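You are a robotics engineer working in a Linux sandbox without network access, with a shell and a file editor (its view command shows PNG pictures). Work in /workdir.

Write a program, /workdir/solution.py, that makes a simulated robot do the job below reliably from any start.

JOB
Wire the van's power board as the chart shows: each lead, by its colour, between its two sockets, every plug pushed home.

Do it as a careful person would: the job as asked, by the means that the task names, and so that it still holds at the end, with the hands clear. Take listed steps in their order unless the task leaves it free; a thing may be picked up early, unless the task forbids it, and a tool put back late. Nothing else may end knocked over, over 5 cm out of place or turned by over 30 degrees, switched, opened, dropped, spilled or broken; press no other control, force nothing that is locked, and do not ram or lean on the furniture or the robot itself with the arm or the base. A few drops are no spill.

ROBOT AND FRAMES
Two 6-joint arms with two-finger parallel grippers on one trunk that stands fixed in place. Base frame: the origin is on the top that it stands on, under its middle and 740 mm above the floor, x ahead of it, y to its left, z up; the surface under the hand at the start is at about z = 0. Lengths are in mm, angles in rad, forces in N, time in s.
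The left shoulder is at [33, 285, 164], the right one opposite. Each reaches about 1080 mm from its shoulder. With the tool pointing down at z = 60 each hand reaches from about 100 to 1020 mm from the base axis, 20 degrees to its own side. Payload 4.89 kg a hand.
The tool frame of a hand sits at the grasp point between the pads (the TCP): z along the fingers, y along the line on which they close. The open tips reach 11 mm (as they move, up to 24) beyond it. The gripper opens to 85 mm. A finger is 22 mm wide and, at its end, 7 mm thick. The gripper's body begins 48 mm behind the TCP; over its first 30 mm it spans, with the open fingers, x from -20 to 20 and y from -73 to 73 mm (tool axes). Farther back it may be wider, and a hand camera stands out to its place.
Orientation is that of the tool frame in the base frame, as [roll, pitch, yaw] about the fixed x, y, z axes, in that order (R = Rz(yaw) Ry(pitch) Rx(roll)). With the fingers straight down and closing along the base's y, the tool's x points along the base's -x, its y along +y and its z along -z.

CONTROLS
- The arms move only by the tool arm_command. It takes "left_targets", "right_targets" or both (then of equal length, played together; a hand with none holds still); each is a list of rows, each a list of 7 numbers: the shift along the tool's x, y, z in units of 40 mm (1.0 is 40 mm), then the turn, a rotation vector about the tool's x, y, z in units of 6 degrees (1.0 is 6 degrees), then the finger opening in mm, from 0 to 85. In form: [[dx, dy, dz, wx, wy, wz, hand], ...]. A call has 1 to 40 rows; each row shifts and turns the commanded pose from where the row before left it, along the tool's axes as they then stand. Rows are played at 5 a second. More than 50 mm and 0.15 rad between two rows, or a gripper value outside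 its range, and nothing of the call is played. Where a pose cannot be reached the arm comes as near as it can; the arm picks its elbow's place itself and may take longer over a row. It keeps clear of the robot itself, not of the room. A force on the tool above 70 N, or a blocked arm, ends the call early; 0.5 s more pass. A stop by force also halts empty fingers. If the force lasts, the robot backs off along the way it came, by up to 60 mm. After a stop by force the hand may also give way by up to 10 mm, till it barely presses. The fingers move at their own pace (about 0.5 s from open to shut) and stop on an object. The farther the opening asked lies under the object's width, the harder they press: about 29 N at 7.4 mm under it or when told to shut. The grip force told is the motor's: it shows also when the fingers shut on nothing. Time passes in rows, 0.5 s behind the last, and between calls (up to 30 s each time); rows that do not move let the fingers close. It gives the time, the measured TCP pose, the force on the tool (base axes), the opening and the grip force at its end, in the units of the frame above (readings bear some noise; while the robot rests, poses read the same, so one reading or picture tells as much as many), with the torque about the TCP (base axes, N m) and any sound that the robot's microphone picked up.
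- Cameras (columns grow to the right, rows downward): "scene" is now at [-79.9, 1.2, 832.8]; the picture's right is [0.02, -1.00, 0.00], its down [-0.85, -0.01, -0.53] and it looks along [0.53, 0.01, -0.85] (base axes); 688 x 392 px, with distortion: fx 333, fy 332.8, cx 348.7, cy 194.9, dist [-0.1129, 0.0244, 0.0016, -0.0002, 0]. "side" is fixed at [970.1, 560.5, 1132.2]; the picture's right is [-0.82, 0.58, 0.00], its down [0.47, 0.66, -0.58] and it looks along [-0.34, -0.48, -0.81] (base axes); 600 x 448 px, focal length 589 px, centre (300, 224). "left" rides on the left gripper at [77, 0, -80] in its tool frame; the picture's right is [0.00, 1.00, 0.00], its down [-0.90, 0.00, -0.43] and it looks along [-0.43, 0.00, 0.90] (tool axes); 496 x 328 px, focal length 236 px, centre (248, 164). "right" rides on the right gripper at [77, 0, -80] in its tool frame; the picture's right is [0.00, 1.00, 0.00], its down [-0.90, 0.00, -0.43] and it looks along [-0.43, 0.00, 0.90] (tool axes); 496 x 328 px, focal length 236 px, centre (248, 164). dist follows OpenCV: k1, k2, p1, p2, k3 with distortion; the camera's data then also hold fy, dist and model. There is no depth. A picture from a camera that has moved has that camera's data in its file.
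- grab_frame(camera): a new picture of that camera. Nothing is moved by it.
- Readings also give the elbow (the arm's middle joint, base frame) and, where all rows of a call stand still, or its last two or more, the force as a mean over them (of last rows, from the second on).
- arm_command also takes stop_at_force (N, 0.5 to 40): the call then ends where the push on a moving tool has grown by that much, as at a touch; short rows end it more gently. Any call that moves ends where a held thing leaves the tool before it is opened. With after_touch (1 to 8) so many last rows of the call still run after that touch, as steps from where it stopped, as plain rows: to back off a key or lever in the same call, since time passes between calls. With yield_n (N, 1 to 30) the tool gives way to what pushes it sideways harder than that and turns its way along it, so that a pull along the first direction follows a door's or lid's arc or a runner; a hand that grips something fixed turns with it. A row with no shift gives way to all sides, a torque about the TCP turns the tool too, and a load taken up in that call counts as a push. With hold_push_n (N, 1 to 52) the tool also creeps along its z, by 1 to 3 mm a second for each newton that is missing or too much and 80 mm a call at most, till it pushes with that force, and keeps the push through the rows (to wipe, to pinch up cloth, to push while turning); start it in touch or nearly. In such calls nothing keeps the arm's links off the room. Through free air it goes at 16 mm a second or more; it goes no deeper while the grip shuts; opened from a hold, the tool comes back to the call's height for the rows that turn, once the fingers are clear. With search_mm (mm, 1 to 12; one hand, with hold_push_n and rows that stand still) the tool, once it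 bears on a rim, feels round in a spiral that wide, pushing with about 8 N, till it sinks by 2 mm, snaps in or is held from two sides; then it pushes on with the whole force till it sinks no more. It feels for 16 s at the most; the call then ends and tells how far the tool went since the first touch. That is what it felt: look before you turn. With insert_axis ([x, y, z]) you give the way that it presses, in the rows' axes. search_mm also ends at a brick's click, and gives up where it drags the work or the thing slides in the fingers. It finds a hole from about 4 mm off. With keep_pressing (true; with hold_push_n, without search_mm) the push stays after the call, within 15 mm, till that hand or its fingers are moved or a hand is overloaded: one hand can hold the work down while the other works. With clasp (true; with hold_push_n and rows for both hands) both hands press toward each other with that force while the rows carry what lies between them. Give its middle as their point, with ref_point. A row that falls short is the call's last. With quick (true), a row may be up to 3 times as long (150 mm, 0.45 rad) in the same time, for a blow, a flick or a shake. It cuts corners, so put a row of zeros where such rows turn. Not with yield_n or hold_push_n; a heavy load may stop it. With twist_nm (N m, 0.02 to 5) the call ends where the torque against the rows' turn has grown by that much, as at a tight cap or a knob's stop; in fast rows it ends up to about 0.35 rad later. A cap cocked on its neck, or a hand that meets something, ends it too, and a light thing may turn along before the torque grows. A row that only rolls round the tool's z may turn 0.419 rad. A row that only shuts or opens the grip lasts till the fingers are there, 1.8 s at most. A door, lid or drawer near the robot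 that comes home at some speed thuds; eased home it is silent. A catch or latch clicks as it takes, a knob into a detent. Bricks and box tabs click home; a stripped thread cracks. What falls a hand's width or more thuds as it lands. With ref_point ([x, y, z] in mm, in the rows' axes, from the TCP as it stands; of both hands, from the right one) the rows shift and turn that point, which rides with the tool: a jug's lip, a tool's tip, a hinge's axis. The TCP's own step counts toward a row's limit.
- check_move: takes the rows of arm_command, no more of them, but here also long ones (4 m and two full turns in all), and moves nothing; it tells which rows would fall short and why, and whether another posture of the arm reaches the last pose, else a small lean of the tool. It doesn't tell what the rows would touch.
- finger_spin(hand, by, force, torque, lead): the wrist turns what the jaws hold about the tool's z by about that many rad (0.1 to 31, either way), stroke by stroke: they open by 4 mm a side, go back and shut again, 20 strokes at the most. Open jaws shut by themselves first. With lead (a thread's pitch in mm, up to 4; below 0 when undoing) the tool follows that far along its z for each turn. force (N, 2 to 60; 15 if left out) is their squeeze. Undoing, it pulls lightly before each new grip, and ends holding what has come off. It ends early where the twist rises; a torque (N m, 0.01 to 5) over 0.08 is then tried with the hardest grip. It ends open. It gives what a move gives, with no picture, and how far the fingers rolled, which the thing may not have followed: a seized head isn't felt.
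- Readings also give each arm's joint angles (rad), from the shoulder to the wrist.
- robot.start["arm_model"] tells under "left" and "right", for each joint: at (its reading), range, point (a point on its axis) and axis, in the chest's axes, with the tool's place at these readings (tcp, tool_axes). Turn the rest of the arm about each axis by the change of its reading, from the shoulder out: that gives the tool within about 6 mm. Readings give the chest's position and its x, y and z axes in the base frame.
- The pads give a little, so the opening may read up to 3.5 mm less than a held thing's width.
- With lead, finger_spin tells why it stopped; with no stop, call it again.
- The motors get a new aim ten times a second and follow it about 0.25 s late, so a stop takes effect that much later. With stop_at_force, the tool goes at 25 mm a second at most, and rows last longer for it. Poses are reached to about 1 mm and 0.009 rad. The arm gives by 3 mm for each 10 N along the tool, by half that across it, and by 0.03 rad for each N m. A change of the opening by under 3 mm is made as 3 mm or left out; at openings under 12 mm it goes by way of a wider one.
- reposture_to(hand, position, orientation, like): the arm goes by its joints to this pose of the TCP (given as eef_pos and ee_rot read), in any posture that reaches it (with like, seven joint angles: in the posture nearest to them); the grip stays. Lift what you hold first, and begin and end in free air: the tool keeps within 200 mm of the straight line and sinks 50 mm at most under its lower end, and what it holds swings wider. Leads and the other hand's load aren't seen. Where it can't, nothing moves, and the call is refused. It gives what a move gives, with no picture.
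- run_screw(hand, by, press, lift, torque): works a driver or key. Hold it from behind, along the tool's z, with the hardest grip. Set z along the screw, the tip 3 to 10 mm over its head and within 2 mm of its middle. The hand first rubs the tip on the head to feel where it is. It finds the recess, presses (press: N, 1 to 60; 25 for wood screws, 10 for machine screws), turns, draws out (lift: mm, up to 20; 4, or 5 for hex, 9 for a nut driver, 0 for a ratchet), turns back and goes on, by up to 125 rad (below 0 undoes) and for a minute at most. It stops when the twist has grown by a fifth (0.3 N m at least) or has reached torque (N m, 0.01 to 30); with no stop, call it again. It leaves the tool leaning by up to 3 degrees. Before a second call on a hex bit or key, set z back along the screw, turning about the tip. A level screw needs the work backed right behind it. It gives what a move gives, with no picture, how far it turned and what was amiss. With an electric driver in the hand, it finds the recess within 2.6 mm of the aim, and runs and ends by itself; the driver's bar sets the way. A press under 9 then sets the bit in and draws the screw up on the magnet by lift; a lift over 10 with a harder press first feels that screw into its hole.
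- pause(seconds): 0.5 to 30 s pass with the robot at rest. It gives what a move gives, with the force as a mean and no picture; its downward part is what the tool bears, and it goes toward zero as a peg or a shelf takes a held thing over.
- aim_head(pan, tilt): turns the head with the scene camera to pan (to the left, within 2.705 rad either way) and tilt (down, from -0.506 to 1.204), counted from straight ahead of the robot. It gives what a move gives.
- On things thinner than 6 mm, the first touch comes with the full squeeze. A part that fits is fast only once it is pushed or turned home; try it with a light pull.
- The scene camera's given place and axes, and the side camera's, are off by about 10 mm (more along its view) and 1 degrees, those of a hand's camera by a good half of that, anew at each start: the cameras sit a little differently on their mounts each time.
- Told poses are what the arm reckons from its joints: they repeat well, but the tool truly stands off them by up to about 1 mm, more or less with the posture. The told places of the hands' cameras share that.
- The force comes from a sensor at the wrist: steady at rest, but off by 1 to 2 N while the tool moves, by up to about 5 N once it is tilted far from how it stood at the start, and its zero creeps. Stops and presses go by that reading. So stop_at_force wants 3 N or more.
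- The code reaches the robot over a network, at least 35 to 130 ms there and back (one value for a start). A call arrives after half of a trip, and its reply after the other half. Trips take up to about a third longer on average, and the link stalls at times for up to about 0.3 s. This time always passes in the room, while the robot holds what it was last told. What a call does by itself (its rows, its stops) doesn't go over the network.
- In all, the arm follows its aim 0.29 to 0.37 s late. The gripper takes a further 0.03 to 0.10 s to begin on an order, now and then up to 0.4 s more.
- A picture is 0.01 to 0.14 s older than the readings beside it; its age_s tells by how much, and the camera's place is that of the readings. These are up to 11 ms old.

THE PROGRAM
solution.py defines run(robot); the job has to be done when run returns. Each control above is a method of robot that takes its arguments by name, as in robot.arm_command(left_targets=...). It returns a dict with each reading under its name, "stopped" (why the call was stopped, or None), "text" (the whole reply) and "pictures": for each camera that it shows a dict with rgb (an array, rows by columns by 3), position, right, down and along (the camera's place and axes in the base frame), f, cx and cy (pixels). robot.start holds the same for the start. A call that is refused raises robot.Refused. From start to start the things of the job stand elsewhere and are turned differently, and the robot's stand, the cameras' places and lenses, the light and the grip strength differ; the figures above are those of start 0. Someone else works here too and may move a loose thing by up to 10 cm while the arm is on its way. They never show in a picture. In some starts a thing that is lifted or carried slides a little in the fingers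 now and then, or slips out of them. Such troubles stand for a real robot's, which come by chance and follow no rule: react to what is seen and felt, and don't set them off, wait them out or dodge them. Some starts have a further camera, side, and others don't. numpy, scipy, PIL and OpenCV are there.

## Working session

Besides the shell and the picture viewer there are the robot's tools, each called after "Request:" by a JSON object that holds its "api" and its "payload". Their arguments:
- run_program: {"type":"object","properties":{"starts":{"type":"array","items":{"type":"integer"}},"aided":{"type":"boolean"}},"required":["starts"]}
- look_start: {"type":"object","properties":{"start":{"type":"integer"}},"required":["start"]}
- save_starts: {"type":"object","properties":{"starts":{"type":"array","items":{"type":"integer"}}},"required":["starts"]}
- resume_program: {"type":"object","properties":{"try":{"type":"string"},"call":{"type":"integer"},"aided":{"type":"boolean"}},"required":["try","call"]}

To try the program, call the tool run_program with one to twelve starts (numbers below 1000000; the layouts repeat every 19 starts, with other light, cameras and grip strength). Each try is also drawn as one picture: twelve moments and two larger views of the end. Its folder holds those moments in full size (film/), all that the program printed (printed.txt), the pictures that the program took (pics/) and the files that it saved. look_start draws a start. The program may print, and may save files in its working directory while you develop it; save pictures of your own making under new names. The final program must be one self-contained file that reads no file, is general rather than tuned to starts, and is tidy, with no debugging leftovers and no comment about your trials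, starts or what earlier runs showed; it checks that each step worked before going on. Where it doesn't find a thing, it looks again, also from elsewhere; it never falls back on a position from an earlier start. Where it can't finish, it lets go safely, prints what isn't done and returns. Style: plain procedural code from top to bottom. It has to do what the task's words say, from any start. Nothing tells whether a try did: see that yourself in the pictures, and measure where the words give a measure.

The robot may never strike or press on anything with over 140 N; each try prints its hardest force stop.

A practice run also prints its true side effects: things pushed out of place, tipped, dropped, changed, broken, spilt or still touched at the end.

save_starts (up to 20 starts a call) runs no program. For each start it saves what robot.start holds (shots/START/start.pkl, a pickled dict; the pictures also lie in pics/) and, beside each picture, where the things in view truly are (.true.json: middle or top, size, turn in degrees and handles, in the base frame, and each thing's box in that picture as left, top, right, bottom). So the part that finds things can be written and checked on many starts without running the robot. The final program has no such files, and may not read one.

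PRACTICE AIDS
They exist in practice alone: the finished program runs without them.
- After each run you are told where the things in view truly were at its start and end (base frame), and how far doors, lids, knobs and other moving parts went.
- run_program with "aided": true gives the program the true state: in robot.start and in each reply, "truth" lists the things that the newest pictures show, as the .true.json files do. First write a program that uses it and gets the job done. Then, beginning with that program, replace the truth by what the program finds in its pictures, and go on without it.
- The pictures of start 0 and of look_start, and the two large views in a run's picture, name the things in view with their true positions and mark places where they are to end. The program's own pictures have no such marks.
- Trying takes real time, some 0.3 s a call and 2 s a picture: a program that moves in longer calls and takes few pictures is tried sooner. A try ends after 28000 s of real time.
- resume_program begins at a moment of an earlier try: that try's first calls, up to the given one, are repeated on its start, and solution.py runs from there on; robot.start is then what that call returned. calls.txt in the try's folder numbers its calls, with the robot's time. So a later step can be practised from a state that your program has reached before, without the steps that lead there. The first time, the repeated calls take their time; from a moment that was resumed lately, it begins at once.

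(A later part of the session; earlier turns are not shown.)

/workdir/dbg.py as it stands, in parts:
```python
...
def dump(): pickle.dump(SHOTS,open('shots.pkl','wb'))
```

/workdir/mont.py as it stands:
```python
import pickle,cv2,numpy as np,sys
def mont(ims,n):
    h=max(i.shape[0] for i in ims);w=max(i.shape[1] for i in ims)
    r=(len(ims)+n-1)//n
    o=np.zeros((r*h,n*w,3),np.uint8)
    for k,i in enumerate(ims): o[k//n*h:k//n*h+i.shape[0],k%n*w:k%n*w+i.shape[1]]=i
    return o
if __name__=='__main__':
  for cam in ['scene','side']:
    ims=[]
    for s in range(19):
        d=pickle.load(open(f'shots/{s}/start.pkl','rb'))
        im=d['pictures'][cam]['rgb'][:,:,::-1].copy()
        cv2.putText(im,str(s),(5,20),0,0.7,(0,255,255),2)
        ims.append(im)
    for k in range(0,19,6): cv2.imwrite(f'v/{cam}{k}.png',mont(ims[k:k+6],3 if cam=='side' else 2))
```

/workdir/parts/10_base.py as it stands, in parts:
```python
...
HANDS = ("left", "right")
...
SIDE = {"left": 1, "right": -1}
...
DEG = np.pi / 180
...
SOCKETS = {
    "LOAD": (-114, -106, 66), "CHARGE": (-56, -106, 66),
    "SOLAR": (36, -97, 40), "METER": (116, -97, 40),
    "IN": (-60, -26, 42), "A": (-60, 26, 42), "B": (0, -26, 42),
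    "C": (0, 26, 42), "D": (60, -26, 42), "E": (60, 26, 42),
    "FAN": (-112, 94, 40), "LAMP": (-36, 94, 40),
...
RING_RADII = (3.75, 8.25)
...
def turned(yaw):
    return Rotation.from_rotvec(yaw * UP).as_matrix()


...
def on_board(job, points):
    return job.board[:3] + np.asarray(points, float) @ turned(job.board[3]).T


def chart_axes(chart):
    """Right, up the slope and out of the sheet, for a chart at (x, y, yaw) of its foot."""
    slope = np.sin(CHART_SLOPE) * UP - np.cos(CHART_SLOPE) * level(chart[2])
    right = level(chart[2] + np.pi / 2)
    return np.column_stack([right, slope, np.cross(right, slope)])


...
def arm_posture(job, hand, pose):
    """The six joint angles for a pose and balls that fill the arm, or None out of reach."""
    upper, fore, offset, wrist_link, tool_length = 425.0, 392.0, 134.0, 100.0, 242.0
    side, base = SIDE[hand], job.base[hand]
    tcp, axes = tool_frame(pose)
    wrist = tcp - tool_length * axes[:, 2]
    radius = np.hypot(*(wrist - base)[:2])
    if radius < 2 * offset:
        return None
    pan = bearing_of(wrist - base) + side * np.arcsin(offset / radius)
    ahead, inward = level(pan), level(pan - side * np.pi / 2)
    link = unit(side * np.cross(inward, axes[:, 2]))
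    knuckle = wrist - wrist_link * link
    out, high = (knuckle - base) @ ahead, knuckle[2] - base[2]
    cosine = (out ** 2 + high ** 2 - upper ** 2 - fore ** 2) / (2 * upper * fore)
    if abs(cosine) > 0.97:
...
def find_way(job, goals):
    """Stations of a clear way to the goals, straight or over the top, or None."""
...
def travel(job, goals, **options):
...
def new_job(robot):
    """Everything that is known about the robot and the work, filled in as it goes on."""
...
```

Request:
{"api": "run_program", "payload": {"starts": [1,4,5,6,7,8,9,13,14,16], "aided": true}}

```text
start 1: the program ran to its end; ended at 38 s after 20 calls; force stops 0; side effects: none; picture: runs/005_start1/film.png
truly, at the start (base frame, mm): red lead middle [571.0, 295.0, 3.0]; red plug middle [561.0, 187.0, 7.0], turned -18.0 degrees; red plug middle [519.0, 199.0, 7.0], turned 164.0 degrees; yellow lead middle [356.0, 267.0, 3.0]; yellow plug middle [391.0, 164.0, 7.0], turned -173.0 degrees; yellow plug middle [347.0, 159.0, 7.0], turned 6.0 degrees; orange lead middle [609.0, -407.0, 3.0]; orange plug middle [654.0, -308.0, 7.0], turned 168.0 degrees; orange plug middle [611.0, -298.0, 7.0], turned -14.0 degrees; white lead middle [676.0, 305.0, 3.0]; white plug middle [649.0, 199.0, 7.0], turned 154.0 degrees; white plug middle [610.0, 219.0, 7.0], turned 154.0 degrees; green lead middle [301.0, -393.0, 3.0]; green plug middle [380.0, -319.0, 7.0], turned -36.0 degrees; green plug middle [345.0, -293.0, 7.0], turned 146.0 degrees; blue lead middle [465.0, -422.0, 3.0]
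truly, at the end (base frame, mm): red lead middle [571.0, 295.0, 3.0]; red plug middle [561.0, 187.0, 7.0], turned -18.0 degrees; red plug middle [519.0, 199.0, 7.0], turned 164.0 degrees; yellow lead middle [356.0, 267.0, 3.0]; yellow plug middle [391.0, 164.0, 7.0], turned -173.0 degrees; yellow plug middle [347.0, 159.0, 7.0], turned 6.0 degrees; orange lead middle [609.0, -407.0, 3.0]; orange plug middle [654.0, -308.0, 7.0], turned 168.0 degrees; orange plug middle [611.0, -298.0, 7.0], turned -14.0 degrees; white lead middle [676.0, 305.0, 3.0]; white plug middle [649.0, 199.0, 7.0], turned 154.0 degrees; white plug middle [610.0, 219.0, 7.0], turned 154.0 degrees; green lead middle [301.0, -393.0, 3.0]; green plug middle [380.0, -319.0, 7.0], turned -36.0 degrees; green plug middle [345.0, -293.0, 7.0], turned 146.0 degrees; blue lead middle [465.0, -422.0, 3.0]
T0 1798937183.6871657
left find [-0.2 -0.2 -0.1] 0.14
left chart [-0.3 -0.8  0.6] 0.31
left board [-0.2 -0.   0.3] 0.29
left board [ 0.2 -0.2 -0.2] 0.32
left leads [-0.6 -0.5  0.2] 0.23
right find [-0.3  0.6 -0.2] 0.33
right chart [-0.1  0.2  0.2] 0.32
right board [0.2 0.2 0.1] 0.11
right board [-0.1  0.2  0.2] 0.21
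right leads no clear way for the arms
T1 1798937215.6649592

start 4: the program ran to its end; ended at 33 s after 18 calls; force stops 0; side effects: none; picture: runs/005_start4/film.png
truly, at the start (base frame, mm): red lead middle [521.0, 373.0, 3.0]; red plug middle [563.0, 272.0, 7.0], turned 10.0 degrees; red plug middle [519.0, 264.0, 7.0], turned -169.0 degrees; yellow lead middle [310.0, 397.0, 3.0]; yellow plug middle [373.0, 308.0, 7.0], turned -156.0 degrees; yellow plug middle [333.0, 290.0, 7.0], turned 23.0 degrees; orange lead middle [682.0, -292.0, 2.0]; orange plug middle [641.0, -191.0, 7.0], turned 35.0 degrees; orange plug middle [605.0, -216.0, 7.0], turned 35.0 degrees; white lead middle [600.0, 424.0, 3.0]; white plug middle [647.0, 326.0, 7.0], turned 13.0 degrees; white plug middle [604.0, 316.0, 7.0], turned -165.0 degrees; green lead middle [385.0, -304.0, 3.0]; green plug middle [384.0, -196.0, 7.0], turned 11.0 degrees; green plug middle [341.0, -204.0, 7.0], turned -167.0 degrees; blue lead middle [524.0, -290.0, 3.0]
truly, at the end (base frame, mm): red lead middle [521.0, 373.0, 3.0]; red plug middle [563.0, 272.0, 7.0], turned 10.0 degrees; red plug middle [519.0, 264.0, 7.0], turned -169.0 degrees; yellow lead middle [310.0, 397.0, 3.0]; yellow plug middle [373.0, 308.0, 7.0], turned -156.0 degrees; yellow plug middle [333.0, 290.0, 7.0], turned 23.0 degrees; orange lead middle [682.0, -292.0, 2.0]; orange plug middle [641.0, -191.0, 7.0], turned 35.0 degrees; orange plug middle [605.0, -216.0, 7.0], turned 35.0 degrees; white lead middle [600.0, 424.0, 3.0]; white plug middle [647.0, 326.0, 7.0], turned 13.0 degrees; white plug middle [604.0, 316.0, 7.0], turned -165.0 degrees; green lead middle [385.0, -304.0, 3.0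]; green plug middle [384.0, -196.0, 7.0], turned 11.0 degrees; green plug middle [341.0, -204.0, 7.0], turned -167.0 degrees; blue lead middle [524.0, -290.0, 3.0]
T0 1798937184.7443027
left find [ 0.2  0.1 -0.5] 0.09
left chart [-0.1  0.1  0.6] 0.14
left board [ 0.5  0.5 -0. ] 0.19
left board [ 0.7 -0.2 -0. ] 0.19
left leads no clear way for the arms
right find [-0.2  0.3  0.8] 0.27
right chart [0.2 0.4 0.8] 0.22
right board [-0.6  0.3 -0. ] 0.21
right board [0.1 0.2 0.8] 0.14
right leads no clear way for the arms
T1 1798937212.0431032

start 5: the program ran to its end; ended at 39 s after 20 calls; force stops 0; side effects: none; picture: runs/005_start5/film.png
truly, at the start (base frame, mm): red lead middle [512.0, 433.0, 4.0]; red plug middle [535.0, 331.0, 7.0], turned -178.0 degrees; red plug middle [510.0, 324.0, 7.0], turned 8.0 degrees; yellow lead middle [342.0, 391.0, 3.0]; yellow plug middle [357.0, 283.0, 7.0], turned 176.0 degrees; yellow plug middle [313.0, 286.0, 7.0], turned -5.0 degrees; orange lead middle [585.0, -291.0, 7.0]; orange plug middle [630.0, -190.0, 6.0], turned 165.0 degrees; orange plug middle [588.0, -185.0, 7.0], turned 171.0 degrees; white lead middle [569.0, 423.0, 4.0]; white plug middle [645.0, 335.0, 7.0], turned -148.0 degrees; white plug middle [601.0, 327.0, 7.0], turned -145.0 degrees; green lead middle [427.0, -312.0, 3.0]; green plug middle [407.0, -205.0, 7.0], turned 21.0 degrees; green plug middle [366.0, -221.0, 7.0], turned -157.0 degrees; blue lead middle [522.0, -304.0, 4.0]
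truly, at the end (base frame, mm): red lead middle [512.0, 433.0, 4.0]; red plug middle [535.0, 331.0, 7.0], turned -178.0 degrees; red plug middle [510.0, 324.0, 7.0], turned 8.0 degrees; yellow lead middle [342.0, 391.0, 3.0]; yellow plug middle [357.0, 283.0, 7.0], turned 176.0 degrees; yellow plug middle [313.0, 286.0, 7.0], turned -5.0 degrees; orange lead middle [585.0, -291.0, 7.0]; orange plug middle [630.0, -190.0, 6.0], turned 165.0 degrees; orange plug middle [588.0, -185.0, 7.0], turned 171.0 degrees; white lead middle [569.0, 423.0, 4.0]; white plug middle [645.0, 335.0, 7.0], turned -148.0 degrees; white plug middle [601.0, 327.0, 7.0], turned -145.0 degrees; green lead middle [427.0, -312.0, 3.0]; green plug middle [407.0, -205.0, 7.0], turned 21.0 degrees; green plug middle [366.0, -221.0, 7.0], turned -157.0 degrees; blue lead middle [522.0, -304.0, 4.0]
T0 1798937173.2930968
left find [-1.1  0.3 -0.1] 0.22
left chart [-0.   0.1 -0. ] 0.24
left board [-0.1  0.3  0.1] 0.19
left board [0.2 0.1 0.4] 0.24
left leads no clear way for the arms
right find [-0.6  0.3 -0.7] 0.27
right chart [-0.   0.9  0.7] 0.3
right board [-0.4 -0.1 -0.3] 0.17
right board [-0.1  0.  -0.1] 0.14
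right leads [-0.2  0.9  0.3] 0.33
T1 1798937207.290242

start 6: the program ran to its end; ended at 39 s after 20 calls; force stops 0; side effects: none; picture: runs/005_start6/film.png
truly, at the start (base frame, mm): red lead middle [495.0, 391.0, 4.0]; red plug middle [561.0, 302.0, 7.0], turned -155.0 degrees; red plug middle [523.0, 289.0, 7.0], turned -153.0 degrees; yellow lead middle [414.0, 410.0, 5.0]; yellow plug middle [384.0, 306.0, 7.0], turned 153.0 degrees; yellow plug middle [345.0, 326.0, 7.0], turned -29.0 degrees; orange lead middle [622.0, -281.0, 3.0]; orange plug middle [642.0, -174.0, 7.0], turned -179.0 degrees; orange plug middle [598.0, -175.0, 7.0], turned 0.0 degrees; white lead middle [648.0, 398.0, 3.0]; white plug middle [669.0, 291.0, 7.0], turned -2.0 degrees; white plug middle [625.0, 292.0, 7.0], turned -179.0 degrees; green lead middle [353.0, -281.0, 3.0]; green plug middle [416.0, -192.0, 7.0], turned -24.0 degrees; green plug middle [376.0, -174.0, 7.0], turned 158.0 degrees; blue lead middle [483.0, -296.0, 3.0]
truly, at the end (base frame, mm): red lead middle [495.0, 391.0, 4.0]; red plug middle [561.0, 302.0, 7.0], turned -155.0 degrees; red plug middle [523.0, 289.0, 7.0], turned -153.0 degrees; yellow lead middle [414.0, 410.0, 5.0]; yellow plug middle [384.0, 306.0, 7.0], turned 153.0 degrees; yellow plug middle [345.0, 326.0, 7.0], turned -29.0 degrees; orange lead middle [622.0, -281.0, 3.0]; orange plug middle [642.0, -174.0, 7.0], turned -179.0 degrees; orange plug middle [598.0, -175.0, 7.0], turned 0.0 degrees; white lead middle [648.0, 398.0, 3.0]; white plug middle [669.0, 291.0, 7.0], turned -2.0 degrees; white plug middle [625.0, 292.0, 7.0], turned -179.0 degrees; green lead middle [353.0, -281.0, 3.0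]; green plug middle [416.0, -192.0, 7.0], turned -24.0 degrees; green plug middle [376.0, -174.0, 7.0], turned 158.0 degrees; blue lead middle [483.0, -296.0, 3.0]
T0 1798937172.1809177
left find [-0.2  0.   0.2] 0.33
left chart [-0.3 -0.4  0.3] 0.38
left board [ 0.1 -0.3 -0.3] 0.23
left board [-0.2 -0.2  0.4] 0.29
left leads no clear way for the arms
right find [-0.2  0.  -0.1] 0.34
right chart [0.7 0.2 0.1] 0.32
right board [ 0.  -0.4  0.1] 0.22
right board [ 0.2  0.6 -0.2] 0.09
right leads [-0.5  0.6  0.6] 0.37
T1 1798937205.077569

start 7: the program ran to its end; ended at 39 s after 20 calls; force stops 0; side effects: none; picture: runs/005_start7/film.png
truly, at the start (base frame, mm): red lead middle [509.0, 324.0, 3.0]; red plug middle [557.0, 225.0, 7.0], turned 15.0 degrees; red plug middle [514.0, 216.0, 7.0], turned 11.0 degrees; yellow lead middle [415.0, 353.0, 3.0]; yellow plug middle [452.0, 251.0, 7.0], turned 5.0 degrees; yellow plug middle [408.0, 245.0, 7.0], turned 7.0 degrees; orange lead middle [656.0, -381.0, 3.0]; orange plug middle [673.0, -273.0, 7.0], turned -177.0 degrees; orange plug middle [629.0, -276.0, 7.0], turned 2.0 degrees; white lead middle [583.0, 314.0, 3.0]; white plug middle [650.0, 229.0, 7.0], turned 27.0 degrees; white plug middle [611.0, 208.0, 7.0], turned -152.0 degrees; green lead middle [463.0, -422.0, 4.0]; green plug middle [428.0, -318.0, 7.0], turned 29.0 degrees; green plug middle [389.0, -344.0, 7.0], turned 31.0 degrees; blue lead middle [491.0, -419.0, 5.0]
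truly, at the end (base frame, mm): red lead middle [509.0, 324.0, 3.0]; red plug middle [557.0, 225.0, 7.0], turned 15.0 degrees; red plug middle [514.0, 216.0, 7.0], turned 11.0 degrees; yellow lead middle [415.0, 353.0, 3.0]; yellow plug middle [452.0, 251.0, 7.0], turned 5.0 degrees; yellow plug middle [408.0, 245.0, 7.0], turned 7.0 degrees; orange lead middle [656.0, -381.0, 3.0]; orange plug middle [673.0, -273.0, 7.0], turned -177.0 degrees; orange plug middle [629.0, -276.0, 7.0], turned 2.0 degrees; white lead middle [583.0, 314.0, 3.0]; white plug middle [650.0, 229.0, 7.0], turned 27.0 degrees; white plug middle [611.0, 208.0, 7.0], turned -152.0 degrees; green lead middle [463.0, -422.0, 4.0]; green plug middle [428.0, -318.0, 7.0], turned 29.0 degrees; green plug middle [389.0, -344.0, 7.0], turned 31.0 degrees; blue lead middle [491.0, -419.0, 5.0]
T0 1798937173.9487245
left find [-0.2  0.3 -0.4] 0.2
left chart [ 0.2 -0.6  0.5] 0.29
left board [ 0.2 -0.3 -0.4] 0.15
left board [ 0.2 -0.  -0.1] 0.19
left leads [ 0.1 -0.3 -0.2] 0.24
right find [-0.5  0.5 -0.7] 0.15
right chart [-0.   0.5 -0.2] 0.31
right board [-0.2 -0.3  0.1] 0.12
right board [0.  0.3 0.7] 0.27
right leads no clear way for the arms
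T1 1798937206.791562

start 8: the program ran to its end; ended at 32 s after 18 calls; force stops 0; side effects: none; picture: runs/005_start8/film.png
truly, at the start (base frame, mm): red lead middle [573.0, 254.0, 6.0]; red plug middle [564.0, 140.0, 7.0], turned 43.0 degrees; red plug middle [512.0, 167.0, 7.0], turned 159.0 degrees; yellow lead middle [333.0, 271.0, 3.0]; yellow plug middle [369.0, 169.0, 7.0], turned -172.0 degrees; yellow plug middle [326.0, 163.0, 7.0], turned 7.0 degrees; orange lead middle [568.0, -448.0, 3.0]; orange plug middle [615.0, -350.0, 7.0], turned 166.0 degrees; orange plug middle [572.0, -339.0, 7.0], turned -15.0 degrees; white lead middle [584.0, 235.0, 3.0]; white plug middle [652.0, 150.0, 7.0], turned 22.0 degrees; white plug middle [611.0, 130.0, 7.0], turned -153.0 degrees; green lead middle [388.0, -457.0, 7.0]; green plug middle [385.0, -348.0, 6.0], turned 10.0 degrees; green plug middle [356.0, -356.0, 6.0], turned 8.0 degrees; blue lead middle [450.0, -482.0, 4.0]
truly, at the end (base frame, mm): red lead middle [573.0, 254.0, 6.0]; red plug middle [564.0, 140.0, 7.0], turned 43.0 degrees; red plug middle [512.0, 167.0, 7.0], turned 159.0 degrees; yellow lead middle [333.0, 271.0, 3.0]; yellow plug middle [369.0, 169.0, 7.0], turned -172.0 degrees; yellow plug middle [326.0, 163.0, 7.0], turned 7.0 degrees; orange lead middle [568.0, -448.0, 3.0]; orange plug middle [615.0, -350.0, 7.0], turned 166.0 degrees; orange plug middle [572.0, -339.0, 7.0], turned -15.0 degrees; white lead middle [584.0, 235.0, 3.0]; white plug middle [652.0, 150.0, 7.0], turned 22.0 degrees; white plug middle [611.0, 130.0, 7.0], turned -153.0 degrees; green lead middle [388.0, -457.0, 7.0]; green plug middle [385.0, -348.0, 6.0],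 turned 10.0 degrees; green plug middle [356.0, -356.0, 6.0], turned 8.0 degrees; blue lead middle [450.0, -482.0, 4.0]
T0 1798937195.7228272
left find [-0.6  0.2  0.3] 0.11
left chart [ 0.3 -0.3 -0.1] 0.13
left board [-0.1  0.3 -0.5] 0.23
left board [ 0.4 -0.1  0.1] 0.41
left leads [-0.1  0.1  0.2] 0.48
right find [-0.5  0.7 -0.1] 0.11
right chart [0.2 0.9 0.5] 0.15
right board no clear way for the arms
right board [-0.4 -0.1  0.1] 0.34
right leads no clear way for the arms
T1 1798937221.7529042

start 9: the program crashed; ended at 0 s after 0 calls; force stops 0; side effects: none; picture: runs/005_start9/film.png
truly, at the start (base frame, mm): red lead middle [506.0, 398.0, 3.0]; red plug middle [561.0, 304.0, 7.0], turned 18.0 degrees; red plug middle [520.0, 289.0, 7.0], turned -161.0 degrees; yellow lead middle [264.0, 372.0, 3.0]; yellow plug middle [313.0, 274.0, 7.0], turned -165.0 degrees; yellow plug middle [270.0, 263.0, 7.0], turned 14.0 degrees; orange lead middle [607.0, -285.0, 3.0]; orange plug middle [640.0, -182.0, 7.0], turned 174.0 degrees; orange plug middle [597.0, -177.0, 7.0], turned -7.0 degrees; white lead middle [614.0, 395.0, 3.0]; white plug middle [653.0, 294.0, 7.0], turned 9.0 degrees; white plug middle [609.0, 287.0, 7.0], turned -169.0 degrees; green lead middle [415.0, -274.0, 3.0]; green plug middle [421.0, -165.0, 7.0], turned 8.0 degrees; green plug middle [378.0, -171.0, 7.0], turned -170.0 degrees; blue lead middle [503.0, -320.0, 3.0]
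truly, at the end (base frame, mm): red lead middle [506.0, 398.0, 3.0]; red plug middle [561.0, 304.0, 7.0], turned 18.0 degrees; red plug middle [520.0, 289.0, 7.0], turned -161.0 degrees; yellow lead middle [264.0, 372.0, 3.0]; yellow plug middle [313.0, 274.0, 7.0], turned -165.0 degrees; yellow plug middle [270.0, 263.0, 7.0], turned 14.0 degrees; orange lead middle [607.0, -285.0, 3.0]; orange plug middle [640.0, -182.0, 7.0], turned 174.0 degrees; orange plug middle [597.0, -177.0, 7.0], turned -7.0 degrees; white lead middle [614.0, 395.0, 3.0]; white plug middle [653.0, 294.0, 7.0], turned 9.0 degrees; white plug middle [609.0, 287.0, 7.0], turned -169.0 degrees; green lead middle [415.0, -274.0, 3.0]; green plug middle [421.0, -165.0, 7.0], turned 8.0 degrees; green plug middle [378.0, -171.0, 7.0], turned -170.0 degrees; blue lead middle [503.0, -320.0, 3.0]
T0 1798937173.0734024
T1 1798937173.0753183
Traceback (most recent call last):
  File "solution.py", line 325, in run
    travel(job,{OTHER[h]:rest_pose(job,OTHER[h])})
    ~~~~~~^^^^^^^^^^^^^^^^^^^^^^^^^^^^^^^^^^^^^^^^
  File "solution.py", line 280, in travel
    raise Trouble("no clear way for the arms")
<run_path>.Trouble: no clear way for the arms

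start 13: the program ran to its end; ended at 33 s after 18 calls; force stops 0; side effects: none; picture: runs/005_start13/film.png
truly, at the start (base frame, mm): red lead middle [528.0, 228.0, 3.0]; red plug middle [561.0, 125.0, 7.0], turned 6.0 degrees; red plug middle [517.0, 120.0, 7.0], turned -173.0 degrees; yellow lead middle [309.0, 205.0, 3.0]; yellow plug middle [357.0, 108.0, 7.0], turned -165.0 degrees; yellow plug middle [314.0, 97.0, 7.0], turned 14.0 degrees; orange lead middle [559.0, -518.0, 3.0]; orange plug middle [606.0, -421.0, 7.0], turned 165.0 degrees; orange plug middle [564.0, -408.0, 7.0], turned 173.0 degrees; white lead middle [625.0, 187.0, 3.0]; white plug middle [663.0, 85.0, 7.0], turned 8.0 degrees; white plug middle [619.0, 79.0, 7.0], turned -170.0 degrees; green lead middle [438.0, -527.0, 4.0]; green plug middle [430.0, -420.0, 7.0], turned -167.0 degrees; green plug middle [389.0, -428.0, 7.0], turned -165.0 degrees; blue lead middle [492.0, -510.0, 4.0]
truly, at the end (base frame, mm): red lead middle [528.0, 228.0, 3.0]; red plug middle [561.0, 125.0, 7.0], turned 6.0 degrees; red plug middle [517.0, 120.0, 7.0], turned -173.0 degrees; yellow lead middle [309.0, 205.0, 3.0]; yellow plug middle [357.0, 108.0, 7.0], turned -165.0 degrees; yellow plug middle [314.0, 97.0, 7.0], turned 14.0 degrees; orange lead middle [559.0, -518.0, 3.0]; orange plug middle [606.0, -421.0, 7.0], turned 165.0 degrees; orange plug middle [564.0, -408.0, 7.0], turned 173.0 degrees; white lead middle [625.0, 187.0, 3.0]; white plug middle [663.0, 85.0, 7.0], turned 8.0 degrees; white plug middle [619.0, 79.0, 7.0], turned -170.0 degrees; green lead middle [438.0, -527.0, 4.0]; green plug middle [430.0, -420.0, 7.0], turned -167.0 degrees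; green plug middle [389.0, -428.0, 7.0], turned -165.0 degrees; blue lead middle [492.0, -510.0, 4.0]
T0 1798937185.8124378
left find [-0.  -0.3  0.2] 0.24
left chart [ 0.1 -1.3  0.7] 0.17
left board [-0.1  0.2  0.3] 0.21
left board [-0.4 -0.6 -0.1] 0.21
left leads [-0.4 -1.   0.2] 0.03
right find [-0.1 -1.   0.9] 0.29
right chart [ 0.1  0.2 -0.5] 0.36
right board no clear way for the arms
right board [-0.4 -0.4 -0.3] 0.22
right leads no clear way for the arms
T1 1798937213.3720255

start 14: the program ran to its end; ended at 32 s after 18 calls; force stops 0; side effects: none; picture: runs/005_start14/film.png
truly, at the start (base frame, mm): red lead middle [531.0, 329.0, 3.0]; red plug middle [559.0, 224.0, 7.0], turned 3.0 degrees; red plug middle [515.0, 222.0, 7.0], turned -176.0 degrees; yellow lead middle [360.0, 325.0, 3.0]; yellow plug middle [344.0, 218.0, 7.0], turned 160.0 degrees; yellow plug middle [303.0, 233.0, 7.0], turned -21.0 degrees; orange lead middle [591.0, -334.0, 3.0]; orange plug middle [637.0, -235.0, 7.0], turned 167.0 degrees; orange plug middle [594.0, -225.0, 7.0], turned -14.0 degrees; white lead middle [623.0, 343.0, 3.0]; white plug middle [642.0, 236.0, 7.0], turned -2.0 degrees; white plug middle [598.0, 238.0, 7.0], turned -179.0 degrees; green lead middle [380.0, -331.0, 3.0]; green plug middle [354.0, -226.0, 7.0], turned 25.0 degrees; green plug middle [314.0, -244.0, 7.0], turned -153.0 degrees; blue lead middle [501.0, -375.0, 3.0]
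truly, at the end (base frame, mm): red lead middle [531.0, 329.0, 3.0]; red plug middle [559.0, 224.0, 7.0], turned 3.0 degrees; red plug middle [515.0, 222.0, 7.0], turned -176.0 degrees; yellow lead middle [360.0, 325.0, 3.0]; yellow plug middle [344.0, 218.0, 7.0], turned 160.0 degrees; yellow plug middle [303.0, 233.0, 7.0], turned -21.0 degrees; orange lead middle [591.0, -334.0, 3.0]; orange plug middle [637.0, -235.0, 7.0], turned 167.0 degrees; orange plug middle [594.0, -225.0, 7.0], turned -14.0 degrees; white lead middle [623.0, 343.0, 3.0]; white plug middle [642.0, 236.0, 7.0], turned -2.0 degrees; white plug middle [598.0, 238.0, 7.0], turned -179.0 degrees; green lead middle [380.0, -331.0, 3.0]; green plug middle [354.0, -226.0, 7.0], turned 25.0 degrees; green plug middle [314.0, -244.0, 7.0], turned -153.0 degrees; blue lead middle [501.0, -375.0, 3.0]
T0 1798937186.2335267
left find [-0.2 -0.1 -0.3] 0.15
left chart [0.1 0.1 0.2] 0.07
left board [0.  0.4 0.8] 0.3
left board [ 0.2 -0.1 -0.1] 0.14
left leads no clear way for the arms
right find [-0.3  0.9 -0.1] 0.27
right chart [-0.   0.2  0.7] 0.23
right board [-0.1 -0.1  0.5] 0.39
right board [-0.2  0.6  0.6] 0.15
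right leads no clear way for the arms
T1 1798937213.5099437

start 16: the program ran to its end; ended at 39 s after 20 calls; force stops 0; side effects: none; picture: runs/005_start16/film.png
truly, at the start (base frame, mm): red lead middle [551.0, 282.0, 3.0]; red plug middle [554.0, 173.0, 7.0], turned -11.0 degrees; red plug middle [510.0, 181.0, 7.0], turned 170.0 degrees; yellow lead middle [241.0, 244.0, 3.0]; yellow plug middle [302.0, 153.0, 7.0], turned -158.0 degrees; yellow plug middle [261.0, 137.0, 7.0], turned 21.0 degrees; orange lead middle [524.0, -396.0, 3.0]; orange plug middle [601.0, -319.0, 7.0], turned 150.0 degrees; orange plug middle [563.0, -294.0, 7.0], turned -35.0 degrees; white lead middle [647.0, 330.0, 3.0]; white plug middle [630.0, 223.0, 7.0], turned -21.0 degrees; white plug middle [589.0, 238.0, 7.0], turned 161.0 degrees; green lead middle [359.0, -411.0, 3.0]; green plug middle [406.0, -313.0, 7.0], turned -14.0 degrees; green plug middle [363.0, -302.0, 7.0], turned 168.0 degrees; blue lead middle [501.0, -442.0, 4.0]
truly, at the end (base frame, mm): red lead middle [551.0, 282.0, 3.0]; red plug middle [554.0, 173.0, 7.0], turned -11.0 degrees; red plug middle [510.0, 181.0, 7.0], turned 170.0 degrees; yellow lead middle [241.0, 244.0, 3.0]; yellow plug middle [302.0, 153.0, 7.0], turned -158.0 degrees; yellow plug middle [261.0, 137.0, 7.0], turned 21.0 degrees; orange lead middle [524.0, -396.0, 3.0]; orange plug middle [601.0, -319.0, 7.0], turned 150.0 degrees; orange plug middle [563.0, -294.0, 7.0], turned -35.0 degrees; white lead middle [647.0, 330.0, 3.0]; white plug middle [630.0, 223.0, 7.0], turned -21.0 degrees; white plug middle [589.0, 238.0, 7.0], turned 161.0 degrees; green lead middle [359.0, -411.0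, 3.0]; green plug middle [406.0, -313.0, 7.0], turned -14.0 degrees; green plug middle [363.0, -302.0, 7.0], turned 168.0 degrees; blue lead middle [501.0, -442.0, 4.0]
T0 1798937197.044121
left find [ 0.4 -0.1  0. ] 0.24
left chart [ 0.4 -0.5  0.6] 0.39
left board [ 0.6 -0.3 -0. ] 0.1
left board [ 0.7 -0.8  0.7] 0.12
left leads [-0.1 -1.  -0. ] 0.15
right find [ 0.1 -0.4  0.3] 0.42
right chart [0.5 0.3 0.9] 0.18
right board [ 0.7 -0.2  0.4] 0.13
right board [ 0.4 -0.5  0.5] 0.21
right leads no clear way for the arms
T1 1798937228.0165124
```

```bash
cd /workdir; cat > t.py <<'E'
exec(open('parts/10_base.py').read().replace('radius < 2 * offset','radius < 1.2 * offset'))
import pickle,time,json,glob
for s in range(19):
  job=new_job(SimpleNamespace(start=pickle.load(open(f'shots/{s}/start.pkl','rb'))));job.chart[0]=-1000
  T={}
  for f in glob.glob(f'shots/{s}/pics/*.true.json'):
      for t in json.load(open(f))['things']: T[(t['name'],tuple(t['centre']))]=t
  out=[]
  for k in sorted(T):
      t=T[k]
      if 'plug' not in k[0]: continue
      h='left' if k[1][1]>0 else 'right'
      yaw=((t['yaw']+90)%180-90)*DEG+np.pi+SIDE[h]*np.pi/2
      ok=[arm_posture(job,h,np.r_[k[1],yaw,tl*DEG]) is not None for tl in (60,50,30,0,-20)]
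      if not all(ok): out.append((k[0][:3],int(k[1][0]),int(k[1][1]),''.join('x' if o else '.' for o in ok)))
  print(s,out)
from mont import mont
ims=[]
for s,i in [(4,0),(4,1),(14,1),(13,1),(13,6),(8,4),(7,4),(5,8),(14,0),(14,2),(16,4),(16,1)]:
    ims.append(pickle.load(open(f'runs/005_start{s}/shots.pkl','rb'))[i]['pic']['rgb'][:,:,::-1])
cv2.imwrite('v/a.png',mont(ims,4))
E
python3 t.py
```

```text
0 []
1 [('gre', 345, -293, '...xx'), ('gre', 380, -319, '...xx'), ('yel', 347, 159, '..xxx')]
2 [('gre', 313, -280, '...xx'), ('gre', 353, -297, '...xx')]
3 [('gre', 393, -192, '..xxx'), ('yel', 316, 304, '...xx'), ('yel', 355, 325, '...xx')]
4 [('yel', 333, 290, '...xx'), ('yel', 373, 308, '...xx')]
5 []
6 [('gre', 376, -174, '..xxx'), ('gre', 416, -192, '..xxx')]
7 []
8 [('yel', 326, 163, '..xxx')]
9 [('yel', 270, 263, '...xx'), ('yel', 313, 274, '...xx')]
10 []
11 []
12 [('gre', 376, -182, '..xxx'), ('gre', 414, -204, '..xxx')]
13 [('yel', 314, 97, '..xxx'), ('yel', 357, 108, '..xxx')]
14 []
15 []
16 [('yel', 261, 137, '...xx'), ('yel', 302, 153, '...xx')]
17 [('gre', 332, -330, '...xx')]
18 []
```

View /workdir/v/a.png

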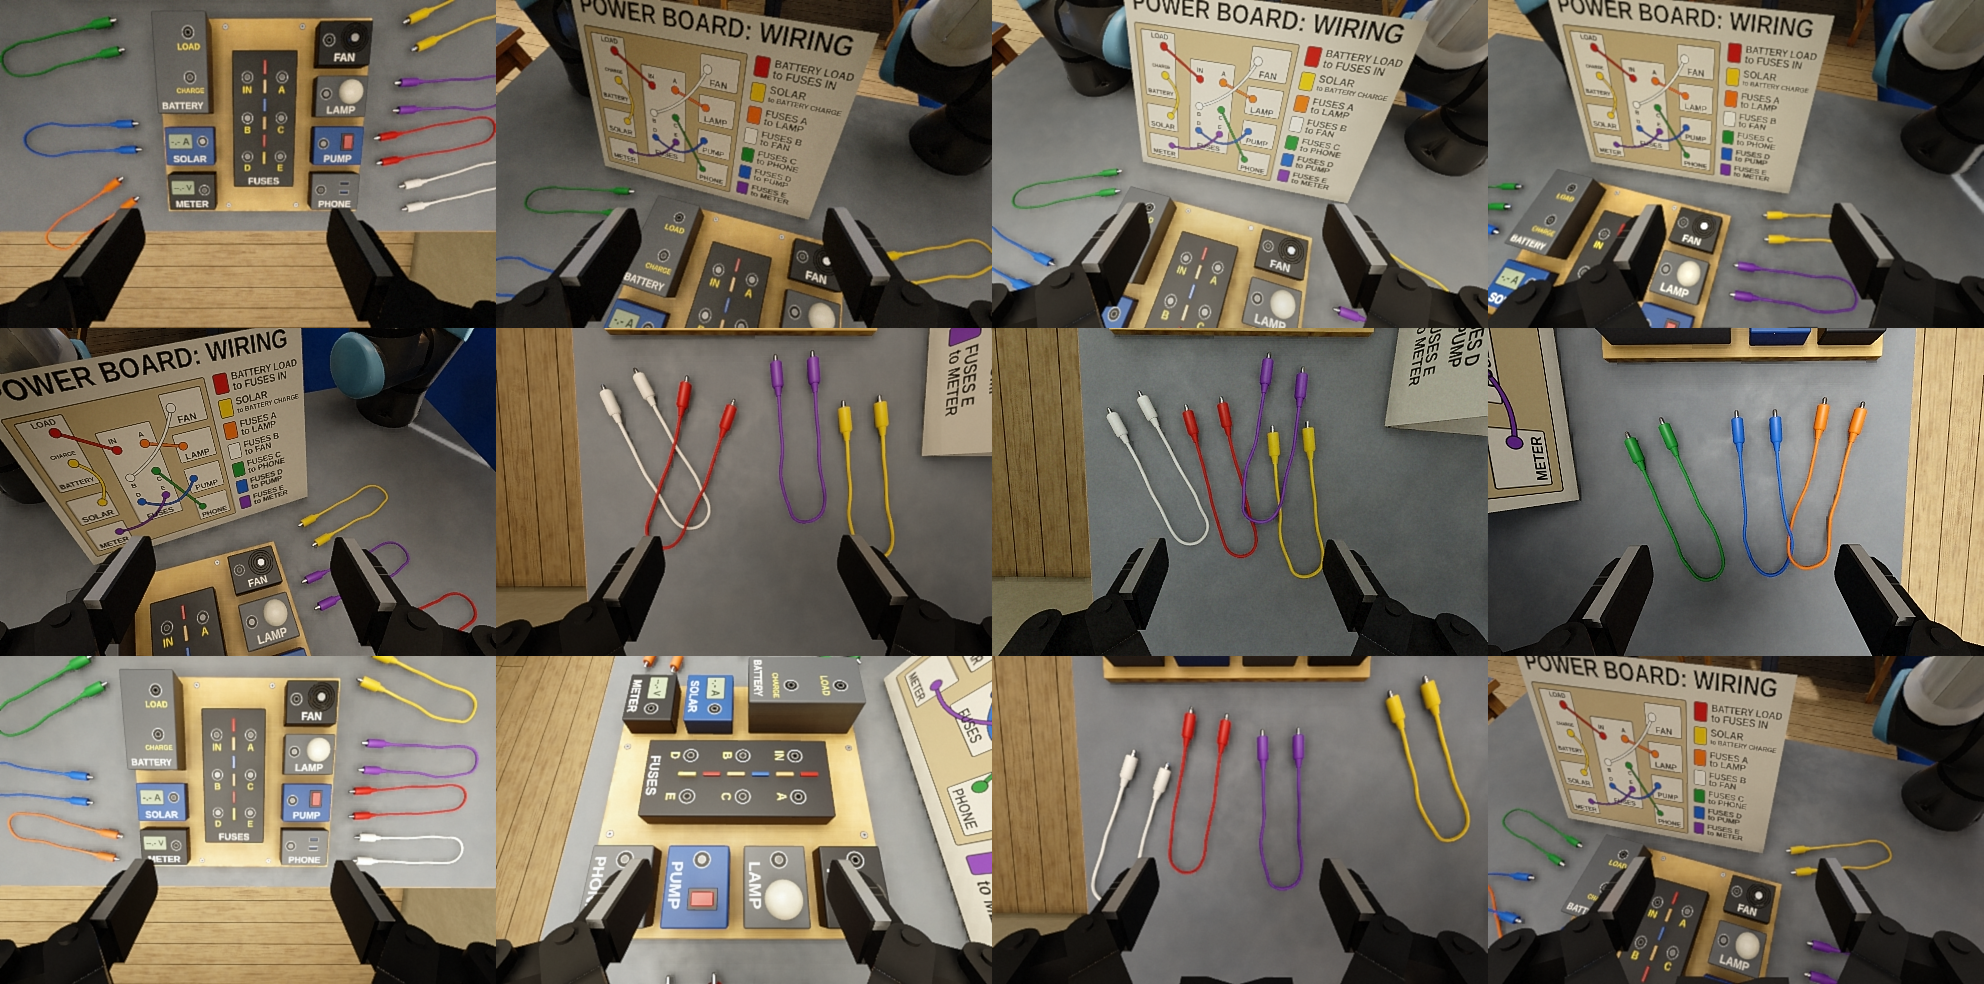

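```bash
cd /workdir; sed -i 's/radius < 2 \* offset/radius < 1.5 * offset/' parts/10_base.py
cat > parts/20_board.py <<'E'
# ---------------------------------------------------------------- pictures

def view_of(picture, mount):
    """A picture with its camera's place, corrected by how the camera sits on its mount."""
    axes = np.column_stack([picture["right"], picture["down"], picture["along"]])
    return SimpleNamespace(
        picture=picture, rgb=picture["rgb"], f=picture["f"],
        centre=np.array([picture["cx"], picture["cy"]]) - 0.5,
        position=picture["position"] + axes @ mount[:3],
        axes=axes @ Rotation.from_rotvec(mount[3:]).as_matrix())


def look(job, hand):
    return view_of(job.robot.grab_frame(camera=hand)["pictures"][hand], job.mount[hand])


def look_from(job, hand, poses):
    """A view from the first of the poses that the hand can get to, or None."""
    for pose in poses:
        if find_way(job, {hand: pose}):
            travel(job, {hand: pose})
            return look(job, hand)
    return None


def project(view, points):
    local = (points - view.position) @ view.axes
    return local[..., :2] / np.maximum(local[..., 2:], 1) * view.f + view.centre


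def sample(image, pixels):
    """The image's values at a two-dimensional array of pixel places."""
    return cv2.remap(image, np.clip(pixels, -9, 9999).astype(np.float32), None, cv2.INTER_LINEAR)


def level_grid(middle, half_x, half_y, step):
    xs, ys = (np.arange(-half, half + step / 2, step) for half in (half_x, half_y))
    return middle + np.stack(np.meshgrid(xs, ys, [0.0], indexing="ij"), -1)[:, :, 0]


def peak(scores):
    return np.unravel_index(np.argmax(scores), scores.shape)


# ---------------------------------------------------------------- the board

def ring_scores(view, middle, half_x, half_y, step):
    """How much each place of a level grid looks like a socket's two rings."""
    radius = np.linalg.norm(level_grid(0, 10, 10, step), axis=2)
    blur = max(0.7, 0.8 * np.linalg.norm(middle - view.position) / view.f)
    rings = sum(np.exp(-((radius - r) / blur) ** 2) for r in RING_RADII).astype(np.float32)
    grid = level_grid(middle, half_x + 10, half_y + 10, step)
    flat = sample(view.rgb.min(axis=2).astype(np.float32), project(view, grid))
    rings -= rings.mean()
    variance = cv2.blur(flat ** 2, rings.shape) - cv2.blur(flat, rings.shape) ** 2
    scores = cv2.filter2D(flat, -1, rings / (rings.std() * rings.size)) / np.sqrt(variance + 30)
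    rim = len(rings) // 2
    return scores[rim:-rim, rim:-rim]


def board_in(view):
    """The rough (x, y, z, yaw) of the board from the pattern of its sockets, or None."""
    low = np.array([s for s in SOCKETS.values() if s[2] < 50], float)
    middle = np.array([500.0, 0.0, low[:, 2].mean()])
    scores = cv2.dilate(ring_scores(view, middle, 400, 600, 1.0), np.ones((5, 5)))
    scores = cv2.GaussianBlur(np.maximum(scores, 0) ** 2, (0, 0), 1)[::2, ::2]
    places = level_grid(middle * (1, 1, 0), 400, 600, 2.0)
    best, board = 0.2, None
    for yaw in np.arange(-180, 180, 1.5) * DEG:
        shifts = np.rint((low @ turned(yaw).T)[:, :2] / 2).astype(int)
        total = sum(np.roll(scores, -shift, axis=(0, 1)) for shift in shifts) / len(low)
        if total.max() > best:
            best, board = total.max(), np.r_[places[peak(total)], yaw]
    return board


def rings_in(job, view, reach):
    """The sockets that show within reach of where they should be, as (name, pixel)."""
    step, slack = 0.25, 12
    places = {name: on_board(job, socket) for name, socket in SOCKETS.items()}
    scores = {name: ring_scores(view, place, reach, reach, step) for name, place in places.items()}
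    together = sum(np.maximum(s, 0) ** 3 for s in scores.values())
    row, column = peak(cv2.GaussianBlur(together, (0, 0), 4))
    window = np.s_[max(row - slack, 0):row + slack, max(column - slack, 0):column + slack]
    offsets = level_grid(0, reach, reach, step)[window]
    return [(name, project(view, places[name] + offsets[peak(s[window])]))
            for name, s in scores.items() if s[window].max() > 0.55]


def fit_board_and_mounts(job, pictures):
    """Fit the board's place and both cameras' mounts to the sockets in (hand, picture) pairs."""
    def misfit(values, seen):
        job.board, job.mount = values[:4], dict(zip(HANDS, values[4:].reshape(2, 6)))
        errors = [values[2:3] / 5, values[4:] / np.tile([25, 25, 25, 0.05, 0.05, 0.05], 2)]
        for (hand, picture), rings in zip(pictures, seen):
            if rings:
                places = on_board(job, [SOCKETS[name] for name, _ in rings])
                pixels = project(view_of(picture, job.mount[hand]), places)
                errors.append((pixels - [pixel for _, pixel in rings]).ravel())
        return np.concatenate(errors)

    for reach in (30, 10, 4):
        seen = [rings_in(job, view_of(p, job.mount[hand]), reach) for hand, p in pictures]
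        fit = least_squares(misfit, np.r_[job.board, job.mount["left"], job.mount["right"]],
                            args=(seen,), loss="soft_l1", f_scale=0.5, x_scale="jac")
        errors = misfit(fit.x, seen)
    good = [hand for (hand, _), rings in zip(pictures, seen) if len(rings) >= 6]
    return all(good.count(hand) >= 3 for hand in HANDS) and np.median(np.abs(errors)) < 0.4


E
cat > t.py <<'E'
for f in ['10_base','20_board']: exec(open(f'parts/{f}.py').read())
import pickle,time
for s in [1,4,5,6,7,8,13,14,16]:
  job=new_job(SimpleNamespace(start=pickle.load(open(f'shots/{s}/start.pkl','rb'))))
  S=pickle.load(open(f'runs/005_start{s}/shots.pkl','rb'));t=time.time()
  job.board=b=board_in(view_of(S[0]['pic'],np.zeros(6)));t1=time.time()
  ok=fit_board_and_mounts(job,[(x['cam'],x['pic']) for x in S if x['tag']!='leads'])
  print(s,b.round(2),ok,job.board.round(3),[np.r_[m[:3],m[3:]/DEG].round(1).tolist() for m in job.mount.values()],round(t1-t,1),round(time.time()-t1,1))
  pickle.dump((job.board,job.mount),open(f'runs/005_start{s}/cal.pkl','wb'))
  if s==14:
    v=view_of(S[1]['pic'],job.mount['left'])
    px=np.array([(1134-992,164),(1347-992,203),(1401-992,22)],float)
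    r=least_squares(lambda c:(project(v,np.r_[c[:2],0]+np.array([(-210,0,0),(210,0,0),(210,297,0)])@chart_axes(c).T)-px).ravel(),[280,0,0]);print(r.x,r.fun)
    g=level_grid(np.array([0,150,0]),220,160,1/3)
    im=sample(v.rgb,project(v,np.r_[r.x[:2],0]+g@chart_axes(r.x).T)).transpose(1,0,2)[::-1,:,::-1].copy()
    for a in range(-200,201,20):
      cv2.putText(im,str(a),((a+220)*3-12,950),0,.4,(255,0,0))
      for b in range(0,301,20): cv2.circle(im,((a+220)*3,(310-b)*3),2,(255,0,0),-1);cv2.putText(im,str(b),(2,(310-b)*3+4),0,.4,(255,0,0))
    cv2.imwrite('v/a.png',im)
E
python3 t.py
```

```text
1 [500.   -48.     0.    -3.14] True [ 4.88701e+02 -5.00130e+01  4.25000e-01 -3.14500e+00] [[0.5, -10.3, -12.1, 0.0, -0.1, -0.6], [-7.5, -2.2, -7.3, 0.2, 0.2, -0.3]] 0.8 3.3
4 [484.  46.   0.   0.] True [489.13   50.575   0.55   -0.   ] [[5.1, 3.6, 6.7, -0.0, 0.0, 0.1], [-3.4, -9.5, 2.7, 0.5, 0.1, 0.7]] 0.8 3.1
5 [486.  52.   0.   0.] True [4.8891e+02 5.0444e+01 1.0770e+00 1.0000e-03] [[-1.4, 3.5, 4.3, 0.2, 0.1, -0.2], [-3.8, -1.4, 6.9, -0.2, 0.1, 0.2]] 0.8 3.0
6 [490.  52.   0.   0.] True [ 4.8893e+02  5.0271e+01 -1.0300e-01  1.0000e-03] [[-1.9, -2.4, 9.7, 0.1, 0.1, 0.2], [1.7, 1.5, -9.9, -0.1, -0.1, -0.0]] 0.8 3.2
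7 [490.   -42.     0.    -3.14] True [ 4.89255e+02 -4.94120e+01 -9.20000e-02 -3.14500e+00] [[-2.4, -6.0, -11.5, -1.1, -0.3, -0.5], [-4.7, -0.9, -11.2, 0.2, 0.7, -0.1]] 1.0 3.3
8 [488. -98.   0.   0.] False [ 4.88319e+02 -9.97310e+01 -4.57000e-01 -0.00000e+00] [[-3.9, 2.9, 0.6, 0.4, 0.1, 0.4], [0.8, -2.4, 0.8, -0.2, -0.3, 0.4]] 0.9 2.7
13 [ 488. -142.    0.    0.] False [ 4.89101e+02 -1.49566e+02  4.60000e-02 -0.00000e+00] [[-6.7, 3.0, -6.0, 0.1, 0.2, 0.5], [3.3, 2.9, 3.1, 0.2, -0.3, -0.3]] 0.8 2.7
14 [486.  -2.   0.   0.] False [ 4.89129e+02 -1.30000e-02  1.83000e-01  0.00000e+00] [[1.4, 3.6, 0.4, -0.0, 0.1, -0.3], [-0.9, -5.3, -2.3, -0.2, -0.2, -0.3]] 0.8 3.1
[2.66703785e+02 4.15230281e+00 1.04863204e-01] [ 0.75317275  3.72913367 -8.11155454 -4.5904687   4.98198333  0.6168003 ]
16 [486. -46.   0.   0.] True [ 4.89498e+02 -4.98800e+01  3.37000e-01 -1.00000e-03] [[0.6, 3.1, -7.6, -0.1, -0.4, -0.2], [10.7, 2.6, -7.6, 0.5, -0.2, -0.4]] 0.8 3.1
```

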